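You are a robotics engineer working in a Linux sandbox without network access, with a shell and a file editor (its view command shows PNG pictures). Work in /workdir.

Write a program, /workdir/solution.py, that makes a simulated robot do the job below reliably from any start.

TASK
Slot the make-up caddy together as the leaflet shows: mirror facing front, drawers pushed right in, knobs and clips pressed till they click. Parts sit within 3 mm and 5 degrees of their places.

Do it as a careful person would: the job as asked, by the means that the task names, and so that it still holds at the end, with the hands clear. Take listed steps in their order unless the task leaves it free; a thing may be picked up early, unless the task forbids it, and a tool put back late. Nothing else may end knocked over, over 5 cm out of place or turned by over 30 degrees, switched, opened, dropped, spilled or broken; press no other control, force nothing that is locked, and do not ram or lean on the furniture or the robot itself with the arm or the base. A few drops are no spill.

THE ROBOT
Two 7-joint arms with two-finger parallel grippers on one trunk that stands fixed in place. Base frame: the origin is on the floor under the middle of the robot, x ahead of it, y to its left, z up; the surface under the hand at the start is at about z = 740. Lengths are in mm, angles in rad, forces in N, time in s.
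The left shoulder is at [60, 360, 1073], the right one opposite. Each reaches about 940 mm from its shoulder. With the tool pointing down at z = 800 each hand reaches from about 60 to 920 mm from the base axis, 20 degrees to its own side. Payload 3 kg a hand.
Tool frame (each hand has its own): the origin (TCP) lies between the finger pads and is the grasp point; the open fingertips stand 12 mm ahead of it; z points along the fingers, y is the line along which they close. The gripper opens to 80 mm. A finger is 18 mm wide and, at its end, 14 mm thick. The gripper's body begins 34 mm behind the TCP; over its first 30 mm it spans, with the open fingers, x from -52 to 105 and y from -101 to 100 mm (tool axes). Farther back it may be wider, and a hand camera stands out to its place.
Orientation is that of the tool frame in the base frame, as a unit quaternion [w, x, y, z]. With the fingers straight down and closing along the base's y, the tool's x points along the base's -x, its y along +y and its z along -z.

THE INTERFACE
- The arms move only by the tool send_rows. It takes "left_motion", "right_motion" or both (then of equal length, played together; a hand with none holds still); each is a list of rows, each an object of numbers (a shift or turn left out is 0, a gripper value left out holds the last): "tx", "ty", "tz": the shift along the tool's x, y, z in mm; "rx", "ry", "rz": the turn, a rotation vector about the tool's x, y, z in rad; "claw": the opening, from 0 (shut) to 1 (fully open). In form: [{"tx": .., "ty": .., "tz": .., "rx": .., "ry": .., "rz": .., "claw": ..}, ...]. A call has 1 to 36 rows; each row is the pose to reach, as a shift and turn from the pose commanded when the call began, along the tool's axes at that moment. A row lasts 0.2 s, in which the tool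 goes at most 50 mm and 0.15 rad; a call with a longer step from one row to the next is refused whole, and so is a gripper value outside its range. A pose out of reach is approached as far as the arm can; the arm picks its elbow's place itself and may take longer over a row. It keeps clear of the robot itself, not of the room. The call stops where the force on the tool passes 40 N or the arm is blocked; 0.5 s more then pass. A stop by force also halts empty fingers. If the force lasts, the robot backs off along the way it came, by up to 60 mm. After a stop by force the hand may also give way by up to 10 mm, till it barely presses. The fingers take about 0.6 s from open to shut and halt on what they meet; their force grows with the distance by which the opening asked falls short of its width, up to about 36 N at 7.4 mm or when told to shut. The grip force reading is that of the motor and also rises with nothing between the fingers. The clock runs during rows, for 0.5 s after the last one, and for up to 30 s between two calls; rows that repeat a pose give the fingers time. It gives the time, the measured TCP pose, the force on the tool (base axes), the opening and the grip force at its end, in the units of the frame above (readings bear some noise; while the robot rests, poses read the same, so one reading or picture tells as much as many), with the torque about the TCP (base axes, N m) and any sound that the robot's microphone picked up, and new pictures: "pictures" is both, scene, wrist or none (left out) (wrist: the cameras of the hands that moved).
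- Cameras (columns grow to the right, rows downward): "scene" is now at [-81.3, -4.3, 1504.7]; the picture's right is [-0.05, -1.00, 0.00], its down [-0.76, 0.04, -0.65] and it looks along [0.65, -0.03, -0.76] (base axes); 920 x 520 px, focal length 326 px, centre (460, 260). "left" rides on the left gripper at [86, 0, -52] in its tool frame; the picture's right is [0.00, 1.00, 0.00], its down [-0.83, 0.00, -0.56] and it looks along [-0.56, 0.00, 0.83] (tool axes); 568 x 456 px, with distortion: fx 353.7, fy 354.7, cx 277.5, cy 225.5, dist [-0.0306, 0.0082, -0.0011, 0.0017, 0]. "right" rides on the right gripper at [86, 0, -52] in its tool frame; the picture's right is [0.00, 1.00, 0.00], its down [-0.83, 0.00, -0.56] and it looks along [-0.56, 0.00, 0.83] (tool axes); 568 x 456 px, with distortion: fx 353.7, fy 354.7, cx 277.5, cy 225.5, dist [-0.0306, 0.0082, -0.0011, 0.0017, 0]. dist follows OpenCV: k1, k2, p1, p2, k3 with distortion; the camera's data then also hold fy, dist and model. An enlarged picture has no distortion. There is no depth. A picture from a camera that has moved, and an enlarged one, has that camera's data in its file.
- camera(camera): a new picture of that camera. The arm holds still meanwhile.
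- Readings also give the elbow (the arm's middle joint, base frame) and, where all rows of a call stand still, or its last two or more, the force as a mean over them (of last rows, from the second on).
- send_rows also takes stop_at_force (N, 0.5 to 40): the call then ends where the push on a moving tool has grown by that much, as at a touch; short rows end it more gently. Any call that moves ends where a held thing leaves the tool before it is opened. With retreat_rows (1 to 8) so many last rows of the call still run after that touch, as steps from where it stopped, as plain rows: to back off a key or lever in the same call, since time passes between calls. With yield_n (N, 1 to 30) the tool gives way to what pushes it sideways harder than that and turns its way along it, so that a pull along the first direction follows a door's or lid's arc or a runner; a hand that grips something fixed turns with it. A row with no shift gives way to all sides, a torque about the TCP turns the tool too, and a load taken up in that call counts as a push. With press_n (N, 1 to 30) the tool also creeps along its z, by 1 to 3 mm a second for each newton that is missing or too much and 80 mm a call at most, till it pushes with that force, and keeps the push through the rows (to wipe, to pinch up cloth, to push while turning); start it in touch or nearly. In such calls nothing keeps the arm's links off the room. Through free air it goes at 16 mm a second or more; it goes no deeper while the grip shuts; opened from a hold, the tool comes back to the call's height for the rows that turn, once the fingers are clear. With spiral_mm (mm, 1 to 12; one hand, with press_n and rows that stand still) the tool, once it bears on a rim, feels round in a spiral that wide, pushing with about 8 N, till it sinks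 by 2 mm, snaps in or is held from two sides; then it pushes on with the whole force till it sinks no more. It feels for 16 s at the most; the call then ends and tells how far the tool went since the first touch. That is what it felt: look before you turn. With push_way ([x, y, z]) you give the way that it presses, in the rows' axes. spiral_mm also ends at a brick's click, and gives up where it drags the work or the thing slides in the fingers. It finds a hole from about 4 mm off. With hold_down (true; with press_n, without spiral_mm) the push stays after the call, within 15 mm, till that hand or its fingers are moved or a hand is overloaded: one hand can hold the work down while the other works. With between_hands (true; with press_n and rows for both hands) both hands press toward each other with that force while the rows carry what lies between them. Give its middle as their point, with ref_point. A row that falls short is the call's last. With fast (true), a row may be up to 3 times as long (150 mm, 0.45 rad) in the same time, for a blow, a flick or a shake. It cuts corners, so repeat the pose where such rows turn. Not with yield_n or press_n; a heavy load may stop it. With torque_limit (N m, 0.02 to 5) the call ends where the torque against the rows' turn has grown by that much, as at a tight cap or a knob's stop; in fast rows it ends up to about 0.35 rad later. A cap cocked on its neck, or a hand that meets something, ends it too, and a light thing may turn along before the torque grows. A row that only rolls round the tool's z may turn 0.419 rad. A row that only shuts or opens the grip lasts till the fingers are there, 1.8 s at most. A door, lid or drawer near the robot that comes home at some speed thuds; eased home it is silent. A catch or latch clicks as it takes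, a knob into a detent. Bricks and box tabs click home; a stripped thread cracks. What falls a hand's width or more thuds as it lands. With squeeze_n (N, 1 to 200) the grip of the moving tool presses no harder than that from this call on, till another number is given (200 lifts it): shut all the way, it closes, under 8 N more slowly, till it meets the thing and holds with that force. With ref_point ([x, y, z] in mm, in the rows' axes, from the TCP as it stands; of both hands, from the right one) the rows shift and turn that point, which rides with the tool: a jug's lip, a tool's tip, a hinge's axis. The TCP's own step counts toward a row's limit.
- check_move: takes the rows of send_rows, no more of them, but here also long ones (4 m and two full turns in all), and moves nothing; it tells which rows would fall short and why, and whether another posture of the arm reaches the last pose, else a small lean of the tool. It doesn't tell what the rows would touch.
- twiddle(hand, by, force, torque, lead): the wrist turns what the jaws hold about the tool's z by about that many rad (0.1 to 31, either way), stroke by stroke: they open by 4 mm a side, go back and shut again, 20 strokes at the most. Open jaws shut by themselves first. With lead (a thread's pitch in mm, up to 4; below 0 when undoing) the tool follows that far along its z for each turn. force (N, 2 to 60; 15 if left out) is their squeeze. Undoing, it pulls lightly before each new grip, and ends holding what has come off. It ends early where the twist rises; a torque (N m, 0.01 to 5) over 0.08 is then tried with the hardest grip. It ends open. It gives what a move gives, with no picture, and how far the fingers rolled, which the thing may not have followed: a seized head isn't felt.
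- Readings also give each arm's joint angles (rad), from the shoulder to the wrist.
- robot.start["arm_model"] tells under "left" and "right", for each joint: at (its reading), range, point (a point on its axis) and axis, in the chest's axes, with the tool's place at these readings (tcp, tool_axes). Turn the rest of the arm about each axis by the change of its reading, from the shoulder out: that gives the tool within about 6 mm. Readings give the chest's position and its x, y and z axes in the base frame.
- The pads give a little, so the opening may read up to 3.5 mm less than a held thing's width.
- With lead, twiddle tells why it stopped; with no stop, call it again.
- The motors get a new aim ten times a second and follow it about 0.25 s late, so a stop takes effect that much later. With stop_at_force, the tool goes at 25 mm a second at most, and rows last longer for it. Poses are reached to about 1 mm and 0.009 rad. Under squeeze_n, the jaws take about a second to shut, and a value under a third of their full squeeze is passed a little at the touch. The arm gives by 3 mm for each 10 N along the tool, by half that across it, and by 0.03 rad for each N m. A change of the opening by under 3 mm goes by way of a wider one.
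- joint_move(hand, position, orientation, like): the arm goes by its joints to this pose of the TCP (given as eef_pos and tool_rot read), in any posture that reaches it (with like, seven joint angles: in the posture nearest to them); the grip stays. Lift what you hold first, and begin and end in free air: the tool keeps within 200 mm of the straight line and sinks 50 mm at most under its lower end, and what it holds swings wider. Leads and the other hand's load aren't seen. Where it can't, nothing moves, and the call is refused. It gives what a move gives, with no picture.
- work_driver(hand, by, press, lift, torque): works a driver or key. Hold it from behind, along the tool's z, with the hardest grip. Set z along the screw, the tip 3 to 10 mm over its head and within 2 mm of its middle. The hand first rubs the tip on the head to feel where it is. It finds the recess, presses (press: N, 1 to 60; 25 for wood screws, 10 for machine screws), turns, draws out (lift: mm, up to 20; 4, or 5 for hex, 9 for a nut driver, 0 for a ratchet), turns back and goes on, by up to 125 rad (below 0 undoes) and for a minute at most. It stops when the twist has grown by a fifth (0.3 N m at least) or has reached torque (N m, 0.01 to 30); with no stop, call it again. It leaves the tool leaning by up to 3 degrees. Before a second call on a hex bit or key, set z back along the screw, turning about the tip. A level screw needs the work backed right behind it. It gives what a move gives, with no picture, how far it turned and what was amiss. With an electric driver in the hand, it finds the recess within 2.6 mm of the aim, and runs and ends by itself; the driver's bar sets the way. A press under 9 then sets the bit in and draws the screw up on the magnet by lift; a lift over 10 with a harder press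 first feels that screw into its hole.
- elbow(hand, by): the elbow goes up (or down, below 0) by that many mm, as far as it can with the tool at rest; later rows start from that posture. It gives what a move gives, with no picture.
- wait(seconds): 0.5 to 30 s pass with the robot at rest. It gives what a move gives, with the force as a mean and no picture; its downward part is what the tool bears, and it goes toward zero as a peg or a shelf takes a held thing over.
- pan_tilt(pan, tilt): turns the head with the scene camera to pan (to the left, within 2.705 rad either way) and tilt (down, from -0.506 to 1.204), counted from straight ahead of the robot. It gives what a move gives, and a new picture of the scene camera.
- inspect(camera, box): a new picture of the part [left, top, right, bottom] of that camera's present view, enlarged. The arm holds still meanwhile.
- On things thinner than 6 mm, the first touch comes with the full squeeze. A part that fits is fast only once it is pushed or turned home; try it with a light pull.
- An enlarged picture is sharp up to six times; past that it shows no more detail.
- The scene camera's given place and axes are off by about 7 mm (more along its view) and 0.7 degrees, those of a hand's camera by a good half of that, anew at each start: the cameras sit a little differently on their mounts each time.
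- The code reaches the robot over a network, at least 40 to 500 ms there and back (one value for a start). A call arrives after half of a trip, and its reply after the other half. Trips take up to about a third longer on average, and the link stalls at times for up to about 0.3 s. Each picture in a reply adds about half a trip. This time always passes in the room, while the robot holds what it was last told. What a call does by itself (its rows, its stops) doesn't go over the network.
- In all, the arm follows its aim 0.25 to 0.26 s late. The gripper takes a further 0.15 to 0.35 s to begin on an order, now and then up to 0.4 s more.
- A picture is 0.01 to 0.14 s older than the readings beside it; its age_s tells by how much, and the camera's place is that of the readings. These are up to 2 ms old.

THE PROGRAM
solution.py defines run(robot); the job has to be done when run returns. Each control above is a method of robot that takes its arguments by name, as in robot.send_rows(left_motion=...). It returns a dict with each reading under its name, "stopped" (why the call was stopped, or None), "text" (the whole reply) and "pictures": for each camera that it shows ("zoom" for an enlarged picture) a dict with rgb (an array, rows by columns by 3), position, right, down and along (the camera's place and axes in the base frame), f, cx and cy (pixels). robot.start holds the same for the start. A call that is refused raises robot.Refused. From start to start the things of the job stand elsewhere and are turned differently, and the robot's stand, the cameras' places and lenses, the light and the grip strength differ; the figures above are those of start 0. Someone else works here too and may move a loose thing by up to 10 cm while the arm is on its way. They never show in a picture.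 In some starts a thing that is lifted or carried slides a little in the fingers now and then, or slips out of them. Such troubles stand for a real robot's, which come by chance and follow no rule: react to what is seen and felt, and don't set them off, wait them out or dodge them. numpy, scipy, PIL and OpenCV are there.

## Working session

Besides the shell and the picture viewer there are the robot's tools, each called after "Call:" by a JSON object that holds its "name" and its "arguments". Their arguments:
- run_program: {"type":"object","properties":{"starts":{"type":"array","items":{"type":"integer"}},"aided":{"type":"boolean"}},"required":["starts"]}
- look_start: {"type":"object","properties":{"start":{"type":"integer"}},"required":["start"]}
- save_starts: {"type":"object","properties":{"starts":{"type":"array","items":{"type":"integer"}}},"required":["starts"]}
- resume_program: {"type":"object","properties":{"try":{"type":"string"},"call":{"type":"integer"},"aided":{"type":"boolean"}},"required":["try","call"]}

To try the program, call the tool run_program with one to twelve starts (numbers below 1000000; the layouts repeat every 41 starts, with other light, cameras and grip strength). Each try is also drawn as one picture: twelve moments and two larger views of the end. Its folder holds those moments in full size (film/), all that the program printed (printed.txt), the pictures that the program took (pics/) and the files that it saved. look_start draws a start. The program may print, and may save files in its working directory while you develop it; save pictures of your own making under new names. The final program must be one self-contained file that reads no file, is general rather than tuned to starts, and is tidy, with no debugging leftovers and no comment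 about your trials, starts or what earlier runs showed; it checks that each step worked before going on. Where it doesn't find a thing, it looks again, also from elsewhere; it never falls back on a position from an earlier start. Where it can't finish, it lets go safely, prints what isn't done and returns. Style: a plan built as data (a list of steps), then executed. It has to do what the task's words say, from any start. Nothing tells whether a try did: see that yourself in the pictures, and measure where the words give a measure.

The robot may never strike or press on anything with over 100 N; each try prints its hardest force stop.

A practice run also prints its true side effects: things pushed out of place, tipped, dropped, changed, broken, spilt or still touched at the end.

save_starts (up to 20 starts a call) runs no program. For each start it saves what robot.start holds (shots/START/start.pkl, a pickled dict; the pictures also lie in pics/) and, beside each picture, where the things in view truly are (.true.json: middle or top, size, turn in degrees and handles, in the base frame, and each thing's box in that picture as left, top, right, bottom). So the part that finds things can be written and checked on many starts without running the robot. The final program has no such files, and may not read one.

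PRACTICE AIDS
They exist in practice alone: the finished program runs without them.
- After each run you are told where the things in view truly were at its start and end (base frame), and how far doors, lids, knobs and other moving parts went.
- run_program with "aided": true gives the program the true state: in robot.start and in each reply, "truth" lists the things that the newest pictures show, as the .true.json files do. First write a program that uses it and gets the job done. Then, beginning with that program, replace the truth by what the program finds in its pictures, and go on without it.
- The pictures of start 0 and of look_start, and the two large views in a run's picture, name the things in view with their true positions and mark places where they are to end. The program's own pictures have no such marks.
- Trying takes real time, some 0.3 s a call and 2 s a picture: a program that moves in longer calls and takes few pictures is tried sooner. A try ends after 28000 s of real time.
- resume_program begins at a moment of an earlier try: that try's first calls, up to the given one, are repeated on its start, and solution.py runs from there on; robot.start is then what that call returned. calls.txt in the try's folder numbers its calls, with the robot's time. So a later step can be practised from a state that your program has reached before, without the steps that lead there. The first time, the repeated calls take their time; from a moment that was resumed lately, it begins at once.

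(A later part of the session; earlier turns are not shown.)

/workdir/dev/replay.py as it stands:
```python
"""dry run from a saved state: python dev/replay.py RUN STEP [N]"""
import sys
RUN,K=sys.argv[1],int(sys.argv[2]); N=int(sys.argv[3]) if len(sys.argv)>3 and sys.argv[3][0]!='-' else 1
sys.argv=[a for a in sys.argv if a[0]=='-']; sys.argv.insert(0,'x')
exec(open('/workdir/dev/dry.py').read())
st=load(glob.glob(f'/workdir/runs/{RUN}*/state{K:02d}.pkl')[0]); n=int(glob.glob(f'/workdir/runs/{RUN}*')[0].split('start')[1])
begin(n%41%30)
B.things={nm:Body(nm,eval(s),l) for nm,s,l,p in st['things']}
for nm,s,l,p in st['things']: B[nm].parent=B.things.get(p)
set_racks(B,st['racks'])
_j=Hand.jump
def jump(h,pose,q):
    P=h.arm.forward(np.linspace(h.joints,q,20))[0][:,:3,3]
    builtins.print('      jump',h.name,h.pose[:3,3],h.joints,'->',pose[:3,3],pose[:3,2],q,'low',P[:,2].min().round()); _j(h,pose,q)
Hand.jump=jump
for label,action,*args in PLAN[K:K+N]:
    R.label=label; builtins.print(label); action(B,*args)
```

View /workdir/pics/a.png

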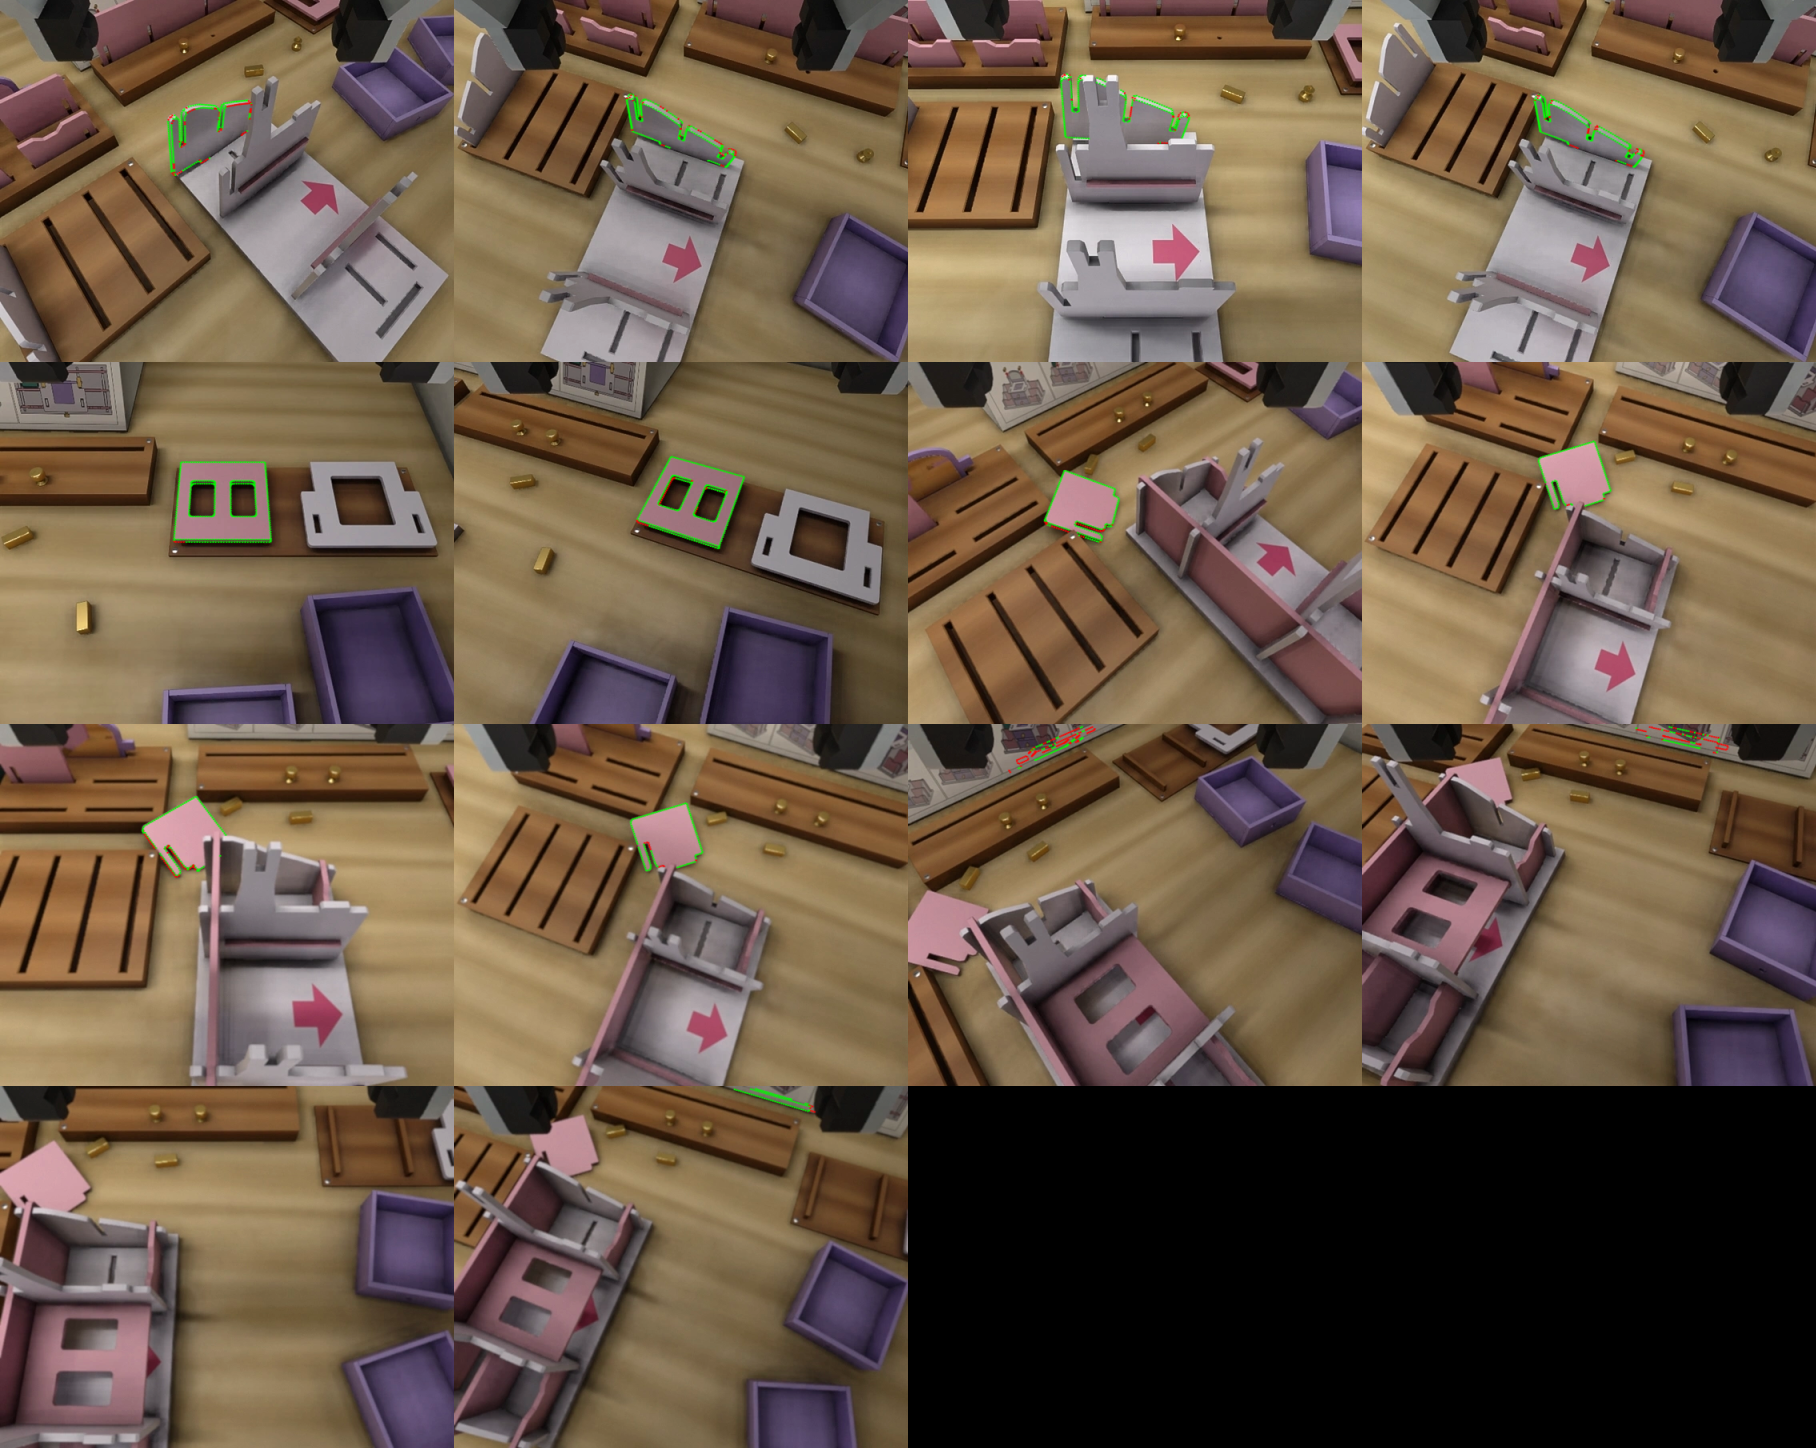

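```bash
cd /workdir; for r in 3 4 5 10; do grep -B3 -h "^TROUBLE.*slipped" runs/022_start$r/log.txt | sed "s/ T \[[^]]*\]//; s/  */ /g" | cut -c1-330; echo; done; python dev/replay.py 022_start12 15 -n 2>&1 | tail -12 | cut -c1-420
```

```text
 f047 0.1s track right side wall [ 0.46 0.11 -0.25 -0.03 -0.37 -0.29] sup 0.90
 sight: mates off [0. 0. 0.] in hand [ 0.46 0.1 -0.11 -0.07 -0.28 -0.31]
#140 294.2 l send_ n22 [-49. -0.2 85.3] {'stop_at_force': 6} -> [598.5 -54.9 840.2] F [ 0.7 -0.6 -0.2] w 0.3 STOP stopped in row 22 (left hand): the held thing left the tool stopped in row 22 (left hand)=the held thing left the tool; the commanded pose is now the measured one
TROUBLE the right side wall slipped out of the fingers

#330 621.8 l send_ n5 [-22.2 0.9 -59.4] -> [375.4 -94.4 944.3] F [-0.3 0.1 -0.3] w 80.0 
#331 624.8 l joint n1 [0 0 0] -> [ 339.6 390. 1140. ] F [-0.4 -1.6 -0.8] w 80.0 
#332 627.4 r send_ n11 [ 9.9 -0. -192.5] -> [ 691.3 -368.8 925.6] F [-0.1 0.4 2. ] w 0.2 STOP stopped in row 8 (right hand): the held thing left the tool stopped in row 8 (right hand)=the held thing left the tool; the commanded pose is now the measured one
TROUBLE the shelf slipped out of the fingers

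#259 513.3 l send_ n8 [ -9.6 -0.1 -26.3] {'stop_at_force': 12} -> [746. 92.3 845.5] F [ 0.2 0.2 -0.4] w 4.3 
#260 516.7 l send_ n11 [ -64.4 -0.5 -177.8] -> [ 745.7 91.8 1035.9] F [-1. 0.1 -0.6] w 4.3 
#261 522.1 l joint n1 [0 0 0] -> [ 631.7 -22.3 1022.5] F [-0.4 -1. 0.1] w 0.1 STOP stopped (left hand): the held thing left the tool heard=thud stopped (left hand)=the held thing left the tool; the commanded pose is now the measured one
TROUBLE the right divider slipped out of the fingers
--
#372 748.3 l joint n1 [0 0 0] -> [ 339.9 390.2 1139.4] F [ 0.4 -0.1 0.4] w 79.6 
#373 751.4 r send_ n11 [ -0.4 0.4 -196.7] -> [ 684.6 -476.2 989.8] F [-0.1 0.6 0.4] w 21.3 
#374 753.3 r joint n1 [0 0 0] -> [ 587.1 -211. 989.5] F [-0.9 3.1 1.5] w 0.2 STOP stopped (right hand): the held thing left the tool heard=thud stopped (right hand)=the held thing left the tool; the commanded pose is now the measured one
TROUBLE the window board slipped out of the fingers

#189 389.6 l send_ n1 [0 0 0] 0.0 -> [616. 196.4 828.1] F [ 0. 0.7 -0.6] w 4.5 
#190 391.8 l send_ n8 [ 14. -0. -24.2] {'stop_at_force': 12} -> [615.4 196.2 855.4] F [-0.2 0.2 0.8] w 4.5 
#191 394.6 l send_ n10 [ 90.3 0.1 -154.4] -> [ 614.8 196.2 1035.4] F [-0.8 0.8 0.2] w 0.0 heard=thud
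TROUBLE the right side wall slipped out of the fingers

  File "/workdir/src/80_set.py", line 232, in mount
    take(bench, hand, part, job.grasps, job.path(base.pose))
    ~~~~^^^^^^^^^^^^^^^^^^^^^^^^^^^^^^^^^^^^^^^^^^^^^^^^^^^^
  File "/workdir/src/70_take.py", line 99, in take
    grip(bench, hand, part, grasps, later)
    ~~~~^^^^^^^^^^^^^^^^^^^^^^^^^^^^^^^^^^
  File "/workdir/src/70_take.py", line 75, in grip
    bench.travel(hand, backed(grasp.seat(part) @ grasp.pose, 70))
    ~~~~~~~~~~~~^^^^^^^^^^^^^^^^^^^^^^^^^^^^^^^^^^^^^^^^^^^^^^^^^
  File "/workdir/src/50_bench.py", line 94, in travel
    raise Trouble(f'there is no free way for the {hand.name} hand')
Trouble: there is no free way for the right hand
```

```bash
cd /workdir && ls && wc -l src/*.py && cat src/10_frames.py src/20_shapes.py
```

```text
dev
pics
runs
shots
solution.py
src
src_bak_2000
src_bak_2100
start0
   112 src/10_frames.py
   360 src/20_shapes.py
   388 src/30_vision.py
   262 src/40_arms.py
   184 src/50_bench.py
   110 src/60_survey.py
   112 src/70_take.py
    63 src/75_turn.py
   144 src/77_room.py
   240 src/80_set.py
   157 src/90_plan.py
  2132 total
"""Slots the make-up caddy together with two arms.

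Every part has a small solid model. The models are fitted to the edges in the
camera pictures, and the same models tell which grasps, views and paths are free.
Lengths are in mm, forces in N, and angles in degrees unless they are joint angles.
The caddy's frame has x to the right as seen from its front, y to its rear and
z = 0 on top of its base.
"""
import copy
import itertools
from contextlib import contextmanager
from dataclasses import dataclass, replace

import cv2
import numpy as np
from scipy.optimize import least_squares
from scipy.spatial.transform import Rotation


class Trouble(Exception):
    """A step did not go as planned."""


class Refusal(Trouble):
    """The robot would not make a move."""


class Dropped(Trouble):
    """A part has slipped out of the fingers."""


# ---------------------------------------------------------------------- frames

def frame(x=0., y=0., z=0., rx=0., ry=0., rz=0.):
    """A 4x4 pose, turned about the fixed x, y and z axes in that order."""
    pose = np.eye(4)
    pose[:3, :3] = Rotation.from_euler('xyz', [rx, ry, rz], degrees=True).as_matrix()
    pose[:3, 3] = x, y, z
    return pose


def unit(v):
    v = np.asarray(v, float)
    return v / np.maximum(np.linalg.norm(v, axis=-1, keepdims=True), 1e-12)


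def aim(origin, z_axis, y_axis):
    """The pose at origin with the given z axis, and its y axis nearest to the given one."""
    z = unit(z_axis)
    x = unit(np.cross(y_axis, z))
    pose = np.eye(4)
    pose[:3] = np.column_stack([x, np.cross(z, x), z, origin])
    return pose


def inv(pose):
    return np.linalg.inv(pose)


def place(pose, points):
    """Points of a frame (or of each of several frames) in the frame's parent."""
    return np.asarray(points, float) @ np.swapaxes(pose[..., :3, :3], -1, -2) + (
        pose[:3, 3] if pose.ndim == 2 else pose[..., None, :3, 3])


def twist(step):
    """The pose (or poses) for a shift and a rotation vector in degrees."""
    step = np.asarray(step, float)
    pose = np.broadcast_to(np.eye(4), step.shape[:-1] + (4, 4)).copy()
    pose[..., :3, :3] = Rotation.from_rotvec(step[..., 3:], degrees=True).as_matrix()
    pose[..., :3, 3] = step[..., :3]
    return pose


def untwist(pose):
    turn = Rotation.from_matrix(pose[..., :3, :3]).as_rotvec(degrees=True)
    return np.concatenate([pose[..., :3, 3], turn], axis=-1)


def gap(a, b):
    """Distance and angle between two poses."""
    step = untwist(inv(a) @ b)
    return np.linalg.norm(step[:3]), np.linalg.norm(step[3:])


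def between(a, b, mm, degrees=10.):
    """Poses on the straight way from a (left out) to b, in steps of at most that size."""
    length, angle = gap(a, b)
    count = int(max(1, np.ceil(length / mm), np.ceil(angle / degrees)))
    return a @ twist(np.arange(1, count + 1)[:, None] / count * untwist(inv(a) @ b))


def shifted(pose, by):
    """The pose moved along its parent's axes."""
    return frame(*by) @ pose


def raised(pose, by):
    return shifted(pose, (0, 0, by))


def heading(pose):
    return np.degrees(np.arctan2(pose[1, 0], pose[0, 0]))


def backed(tool, by):
    """The tool's pose drawn back along its fingers."""
    return tool @ frame(z=-by)


def padded(points, margin):
    return np.vstack([points + margin * step for step in np.r_[np.eye(3), -np.eye(3)]])


# ---------------------------------------------------------------------- solids

def rectangle(x0, x1, y0, y1, cut=0.):
    """The corners of a rectangle, anticlockwise; cut takes that much off each corner."""
    if not cut:
        return [(x0, y0), (x1, y0), (x1, y1), (x0, y1)]
    return [(x0, y0 + cut), (x0 + cut, y0), (x1 - cut, y0), (x1, y0 + cut),
            (x1, y1 - cut), (x1 - cut, y1), (x0 + cut, y1), (x0, y1 - cut)]


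def rounded(x0, x1, y0, y1, radius):
    corners = [(x1 - radius, y1 - radius), (x0 + radius, y1 - radius),
               (x0 + radius, y0 + radius), (x1 - radius, y0 + radius)]
    return [(x + radius * np.cos(a), y + radius * np.sin(a)) for k, (x, y) in enumerate(corners)
            for a in np.radians(90 * k + np.linspace(0, 90, 5))]


def spaced(a, b, step):
    """Points spread evenly between a and b, half a step off both."""
    count = max(1, int(round(np.linalg.norm(np.subtract(b, a)) / step)))
    return np.add(a, (np.arange(count)[:, None] + .5) / count * np.subtract(b, a))


def thinned(items, most):
    return items[np.linspace(0, len(items) - 1, min(most, len(items))).astype(int)]


class Outline:
    """A polygon (anticlockwise) with holes, and a map of the distance to it."""
    CELL = .25

    def __init__(self, outer, holes=()):
        self.loops = [np.array(outer, float)] + [np.array(hole, float)[::-1] for hole in holes]
        self.low, self.high = self.loops[0].min(0), self.loops[0].max(0)
        self.map = None
        self.plain = not holes and len(outer) == 4 and all(
            (np.isin(corner, [self.low, self.high])).all() for corner in self.loops[0])
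        if not self.plain:
            columns, rows = np.ceil((self.high - self.low + 20) / self.CELL).astype(int)
            inside = np.zeros((rows, columns), np.uint8)
            cv2.fillPoly(inside, [np.int32((loop - self.low + 10) / self.CELL * 16) for loop in self.loops],
                         1, shift=4)
            within = cv2.distanceTransform(inside, cv2.DIST_L2, 5)
            without = cv2.distanceTransform(1 - inside, cv2.DIST_L2, 5)
            self.map = (without - within + inside) * self.CELL

    def distance(self, xy):
        if self.plain:
            return box_distance(np.maximum(self.low - xy, xy - self.high))
        near = np.clip(xy, self.low - 9, self.high + 9)
        cell = ((near - self.low + 10) / self.CELL + .5).astype(int)
        value, beyond = self.map[cell[..., 1], cell[..., 0]], np.linalg.norm(xy - near, axis=-1)
        return np.where(beyond > 0, np.sqrt(value ** 2 + beyond ** 2 + 18 * beyond), value)

    def sides(self):
        """Each side's two ends, its outward normal and that of the side before it."""
        for loop in self.loops:
            ends = np.roll(loop, -1, 0)
            normals = unit((ends - loop)[:, ::-1] * [1, -1])
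            yield from zip(loop, ends, normals, np.roll(normals, 1, 0))


def box_distance(excess):
    """Signed distance to a box, from how far a point lies outside it along each axis."""
    return np.linalg.norm(np.maximum(excess, 0), axis=-1) + np.minimum(excess.max(-1), 0)


def edge(a, b, one, other, hollow=False):
    """Samples of an edge: place, direction, the two faces' normals, is it sharp, is it hollow."""
    rest = np.r_[unit(np.subtract(b, a)), one, other, np.dot(one, other) < .8 or one is other, hollow]
    return [np.r_[point, rest] for point in spaced(a, b, 2.5)]


class Prism:
    """An outline drawn out along the z axis of the given pose."""

    def __init__(self, outer, z0, z1, holes=(), pose=np.eye(4)):
        self.outline, self.z0, self.z1 = Outline(outer, holes), z0, z1
        self.pose, self.back = pose, inv(pose)
        self.low, self.high = np.r_[self.outline.low, z0], np.r_[self.outline.high, z1]

    def distance(self, local):
        along = np.maximum(self.z0 - local[..., 2], local[..., 2] - self.z1)
        return box_distance(np.stack([self.outline.distance(local[..., :2]), along], -1))

    def edges(self):
        rows = []
        for a, b, normal, before in self.outline.sides():
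            for z, face in ((self.z0, (0, 0, -1)), (self.z1, (0, 0, 1))):
                rows += edge((*a, z), (*b, z), (*normal, 0), face)
            hollow = before[0] * normal[1] < before[1] * normal[0]
            rows += edge((*a, self.z0), (*a, self.z1), (*normal, 0), (*before, 0), hollow)
        return rows

    def skin(self, step):
        rim = np.vstack([np.vstack([a, spaced(a, b, step)]) for a, b, _, _ in self.outline.sides()])
        grid = np.stack(np.meshgrid(*[spaced([a], [b], step)[:, 0] for a, b in
                                      zip(self.outline.low, self.outline.high)]), -1).reshape(-1, 2)
        grid = grid[self.outline.distance(grid) < 0]
        levels = np.linspace(self.z0, self.z1, int(np.ceil((self.z1 - self.z0) / step)) + 1)
        layers = [(rim, z) for z in levels] + [(grid, self.z0), (grid, self.z1)]
        return np.vstack([np.c_[xy, np.full(len(xy), z)] for xy, z in layers])


class Turned:
    """A profile of (radius, z), from the bottom up, spun about the z axis."""
    pose = back = np.eye(4)

    def __init__(self, profile):
        self.profile = np.array(profile, float)
        self.outline = Outline(np.vstack([self.profile, self.profile[::-1] * [-1, 1]]))
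        (radius, z1), z0 = self.outline.high, self.outline.low[1]
        self.low, self.high = np.array([-radius, -radius, z0]), np.array([radius, radius, z1])

    def distance(self, local):
        return self.outline.distance(np.stack([np.hypot(local[..., 0], local[..., 1]), local[..., 2]], -1))

    def edges(self):
        def spun(rz, angle):
            return np.array([rz[0] * np.cos(angle), rz[0] * np.sin(angle), rz[1]])
        rows, half = [], np.pi / 20
        for a, b, normal, before in list(self.outline.sides())[:len(self.profile)]:
            hollow = before[0] * normal[1] < before[1] * normal[0]
            for angle in np.arange(20) * 2 * half:
                rows += edge(spun(a / [np.cos(half), 1], angle - half), spun(a / [np.cos(half), 1], angle + half),
                             spun(normal, angle), spun(before, angle), hollow)
                if b[0] > 0 and abs(normal[0]) > .3:
                    rows += edge(spun(a, angle), spun(b, angle), spun(normal, angle - half), spun(normal, angle + half))
        return rows

    def skin(self, step):
        rz = np.vstack([self.profile] + [spaced(a, b, step) for a, b in zip(self.profile, self.profile[1:])])
        return np.vstack([np.c_[rz[:, :1] * [np.cos(a), np.sin(a)], rz[:, 1]] for a in np.arange(12) * np.pi / 6])


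class Balls:
    pose = back = np.eye(4)

    def __init__(self, centres, radii):
        self.centres, self.radii = centres, radii
        self.low, self.high = (centres - radii[:, None]).min(0), (centres + radii[:, None]).max(0)

    def distance(self, local):
        return (np.linalg.norm(local[..., None, :] - self.centres, axis=-1) - self.radii).min(-1)


UPRIGHT = frame(rx=90)      # lays an outline into the x-z plane; its z is then the part's -y


def block(x0, x1, y0, y1, z0, z1):
    return Prism(rectangle(x0, x1, y0, y1), z0, z1)


def board(outline, thickness=5.):
    return Prism(outline, -thickness / 2, thickness / 2, pose=UPRIGHT)


def marking(loop, z, pose=np.eye(4)):
    """The edges (anticlockwise) of something drawn on, or cut into, a face that looks along the pose's z."""
    face = pose[:3, 2]
    corners = place(pose, [(*xy, z) for xy in loop])
    return np.array([row for a, b in zip(corners, np.roll(corners, -1, 0)) for row in edge(a, b, face, face)])


class Shape:
    """The solids that make up one rigid thing. rests are the poses in which it lies over a spot on the table.
    flip is the axis about which half a turn changes nothing but the place of its mark, if it has one."""

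    def __init__(self, colour, solids, rests=(), mark=None, flip=None, step=4.):
        self.colour, self.solids, self.rests, self.mark = colour, solids, rests, mark
        corners = np.vstack([place(s.pose, list(itertools.product(*zip(s.low, s.high)))) for s in solids])
        self.low, self.high = corners.min(0), corners.max(0)
        self.middle, self.size = (self.low + self.high) / 2, np.linalg.norm(self.high - self.low)
        self.flip = frame(*self.middle, **{'r' + flip: 180}) @ frame(*-self.middle) if flip else np.eye(4)
        self.edges, self.skin = np.zeros((0, 14)), None
        if step:
            self.skin = np.vstack([place(s.pose, s.skin(step)) for s in solids])
        if colour:
            tables = [] if mark is None else [mark]
            for solid in solids:
                table = np.array(solid.edges())
                table[:, :12] = (table[:, :12].reshape(-1, 4, 3) @ solid.pose[:3, :3].T).reshape(-1, 12)
                table[:, :3] += solid.pose[:3, 3]
                tables.append(table)
            self.edges = np.vstack(tables)

    def nearness(self, points, within):
        """The distance from each point to the shape, capped at within."""
        result = np.full(len(points), float(within))
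        near = np.flatnonzero(((points > self.low - within) & (points < self.high + within)).all(1))
        for solid in self.solids if len(near) else ():
            result[near] = np.minimum(result[near], solid.distance(place(solid.back, points[near])))
        return result

    def screening(self, points, eye):
        """How far before each point an eye at that place meets the shape; 0 where it sees the point."""
        result = np.zeros(len(points))
        for solid in self.solids:
            start = place(solid.back, points)
            way = unit(place(solid.back, eye) - start) + 1e-9
            a, b = (solid.low - start) / way, (solid.high - start) / way
            enter = np.maximum(np.minimum(a, b).max(1), 0)
            leave = np.minimum(np.maximum(a, b).min(1), np.linalg.norm(place(solid.back, eye) - start, axis=1))
            cross = np.flatnonzero(leave > enter + .3)
            if len(cross):
                along = enter[cross, None] + (leave - enter)[cross, None] * np.linspace(.02, .98, 24)
                depth = solid.distance(start[cross, None] + along[..., None] * way[cross, None])
                result[cross] = np.maximum(result[cross], (along * (depth < -.2)).max(1))
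        return result


class Body:
    """A shape somewhere in the room, by itself or riding on a parent."""

    def __init__(self, name, shape, pose=None, parent=None):
        self.name, self.shape, self.parent, self.local = name, shape, parent, pose
        self.last_seen = None

    @property
    def pose(self):
        return self.local if self.parent is None else self.parent.pose @ self.local

    @pose.setter
    def pose(self, pose):
        self.local = pose if self.parent is None else inv(self.parent.pose) @ pose

    @property
    def known(self):
        return self.local is not None and getattr(self.parent, 'known', True)

    @property
    def middle(self):
        return place(self.pose, self.shape.middle)

    @property
    def points(self):
        return place(self.pose, thinned(self.shape.skin, 400))

    def ride_on(self, parent):
        pose, self.parent = self.pose, parent
        self.pose = pose

    def lose(self):
        if self.known:
            self.last_seen = self.pose
        self.parent = self.local = None


def room_for(points, poses, obstacles, within):
    """How near the points, carried to each of the poses, come to the obstacles, up to within."""
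    reach = np.linalg.norm(points, axis=1).max() + within
    result = np.full(len(poses), float(within))
    for body in obstacles:
        local = inv(body.pose) @ poses
        near = np.flatnonzero(body.shape.nearness(local[:, :3, 3], reach) < reach)
        if len(near):
            found = body.shape.nearness(place(local[near], points).reshape(-1, 3), within)
            result[near] = np.minimum(result[near], found.reshape(len(near), -1).min(1))
    return result


# ---------------------------------------------------------------------- the kit

def tab(x0, x1):
    return [(x0, 0), (x0, -5), (x0 + 1.5, -7.5), (x1 - 1.5, -7.5), (x1, -5), (x1, 0)]


def notch(x, mouth, end, half=2.9):
    """A notch with a flared mouth, as met on the way anticlockwise round a board."""
    s = 1 if end < mouth else -1
    side = [(half + 2, mouth), (half, mouth - 4 * s), (half, end)]
    return [(x + s * dx, z) for dx, z in side] + [(x - s * dx, z) for dx, z in side[::-1]]


FLAT = [frame(z=2.5, rx=90), frame(z=2.5, rx=-90)]      # how a board lies


def post_wall(rail_side):
    outline = [(-58, 0), *tab(-36, 24), (58, 0), (58, 87), (56, 89), *notch(47, 89, 42), (33.6, 89),
               (29.8, 125), (29.8, 159), (28.3, 160.5), *notch(20, 160.5, 138), (11.3, 160.5), (9.8, 159),
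               (9.8, 125), (6, 89), (-24, 89), (-24, 93.5), (-25.5, 95.8), (-42.5, 95.8), (-44, 93.5),
               (-44, 89), (-56, 89), (-58, 87)]
    rail = block(-50, 42, *sorted([2.5 * rail_side, 7.5 * rail_side]), 38.8, 43.8)
    return Shape('white', [board(outline), rail], FLAT)


def pocket_board(top_line, notch_top):
    return Shape('pink', [board([(-36, 0), *tab(-26, 14), *notch(26, 0, notch_top), (36, 0), *top_line])], FLAT)


def arch(half, shoulder, top):
    return [(half * np.cos(a), shoulder + (top - shoulder) * np.sin(a)) for a in np.linspace(0, np.pi, 17)]


ARROW = [(10, -15), (-10, -15), (-10, -33), (-25, -33), (0, -55), (25, -33), (10, -33)]
BASE = Shape('white', [block(-126, 126, -64, 64, -12, 0)], [frame(z=12)], marking(ARROW, 0), 'z')
RIGHT_POST_WALL, LEFT_POST_WALL = post_wall(1), post_wall(-1)
SIDE_WALL = Shape('white', [board([
    (-58, 0), *tab(-36, 24), (58, 0), (58, 80), (55, 84), *notch(47, 84, 41.5), (35, 84), (25, 80.5),
    (4.9, 67), *notch(0, 66, 31.5)[1:-1], (-4.9, 64), (-20, 58),
    (-41.1, 48), *notch(-46, 46, 21.5)[1:-1], (-50.9, 45), (-55, 45), (-58, 42)])], FLAT)
BACK_BOARD = Shape('pink', [board([
    (-123.5, 0), *[p for x in (-113.5, -48.5, 48.5, 113.5) for p in notch(x, 0, 42.5)],
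    (123.5, 0), (123.5, 81), (120.5, 84), (-120.5, 84), (-123.5, 81)])], FLAT)
DIVIDER = pocket_board([(36, 61), (33, 64), (-36, 64)], 32.4)
POCKET_FRONT = pocket_board([(36, 41), (33, 44), (9.5, 44), (1, 37), (-13.5, 37), (-21.5, 44), (-36, 44)], 22.4)
SHELF = Shape('pink', [Prism(rectangle(-45.5, 45.5, -47.5, 47.5), 0, 5,
                             [rounded(8, 33, -22, 22, 3), rounded(-33, -8, -22, 22, 3)])],
              [frame(z=16), frame()], flip='y')
WINDOW_BOARD = Shape('white', [Prism(
    [(-60, -50.75), (60, -50.75), (60, 11), (45.5, 11), (45.5, 50.75), (-45.5, 50.75), (-45.5, 11), (-60, 11)], 0, 5,
    [rounded(-27, 27, -29, 31, 3), rectangle(45.7, 51.3, -37.3, -16.7), rectangle(-51.3, -45.7, -37.3, -16.7)])],
    [frame(z=16), frame()], flip='y')
DRAWER = Shape('purple', [Prism(rectangle(-45, 45, -50, 50), 0, 37, [rectangle(-41.5, 41.5, -45, 46.5)]),
                          block(-41.5, 41.5, -45, 46.5, 0, 3)],
               [frame()], marking(rectangle(-3, 3, 15.5, 21.5), 50, UPRIGHT), 'z')
MIRROR = Shape('purple', [board([
    (-42.3, 7), (-35.3, 0), (35.3, 0), (42.3, 7), (42.3, 26), (56, 26), (56, 38), (42.3, 38),
    *arch(42.3, 46, 74), (-42.3, 38), (-56, 38), (-56, 26), (-42.3, 26)])],
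    FLAT, marking([(-36, 16.5), (36, 16.5), *arch(36, 45, 67)], 3, UPRIGHT), 'z')
KNOB_ON_ITS_SIDE = frame(z=6.5, ry=88)
KNOB = Shape('brass', [Turned([(1.3, -6), (2.2, -4.5), (2.2, 0), (6, 0), (6, 1), (3, 1.2), (3, 6.5), (7, 9),
                               (7, 14.5), (5.5, 16)])], [frame(z=22), frame(z=16, rx=180), KNOB_ON_ITS_SIDE], step=2)
CLIP = Shape('brass', [block(-12.5, 12.5, -5, 5, 0, 12.5)], [frame(), frame(z=5, rx=90)],
             marking(rectangle(-10.3, 10.3, -2.8, 2.8), 0, frame(rx=180)), 'x', step=2)
CUP_MOUTH = rounded(-21.7, 21.7, -16.7, 16.7, 4)
CUP = Shape('teal', [Prism(rounded(-24, 24, -19, 19, 6), 0, 100)],
            [frame(), frame(z=19, rx=90), frame(z=24, ry=90)], marking(CUP_MOUTH, 100), 'x')
CUP_BERTH = Shape(None, [block(-36, 36, -31, 31, 0, 112)], step=0)      # the cup tips easily


def rack(length, width):
    return Shape('brown', [block(-length / 2, length / 2, -width / 2, width / 2, 0, 22)], step=8)


STAND = Shape('brown', [block(-54, 54, -123, 123, 0, 3)], step=8)

# The racks are screwed down together. Their frame lies on the table under the back board,
# with x away from the robot. Each rack is listed with the parts that stand in it.
RACKS = [
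    ('wall rack', rack(134, 160), frame(-215, 250), [
        ('right post wall', RIGHT_POST_WALL, frame(0, -63, 13.5)), ('left post wall', LEFT_POST_WALL, frame(0, -21, 13.5)),
        ('right side wall', SIDE_WALL, frame(0, 21, 13.5)), ('left side wall', SIDE_WALL, frame(0, 63, 13.5))]),
    ('pocket rack', rack(126, 194), frame(-47, 267), [
        ('right pocket front', POCKET_FRONT, frame(-45, -48, 13.5, rz=-90)),
        ('left pocket front', POCKET_FRONT, frame(-45, 48, 13.5, rz=90)),
        ('right divider', DIVIDER, frame(0, -48, 13.5, rz=-90)), ('left divider', DIVIDER, frame(0, 48, 13.5, rz=90)),
        ('mirror', MIRROR, frame(44, 0, 6, rz=-90))]),
    ('back rack', rack(80, 270), frame(-22, 0), [('back board', BACK_BOARD, frame(22, 0, 6, rz=-90))]),
    ('stand', STAND, frame(-67, -284), [])]

# What the hands keep away from, in the racks' frame.
SURROUNDINGS = [
    ('table', block(-580, 400, -490, 1500, -60, 0)),
    ('room wall', block(-900, 600, -700, -490, -700, 1200)),
    ('leaflet', Prism([(24, 0), (400, 0), (400, 260), (173, 260)], -1200, 260, pose=UPRIGHT)),
    ('other things', block(-330, 400, 545, 1500, 0, 90))]
WORK_AREA = (-575, 20), (-485, 520)
```

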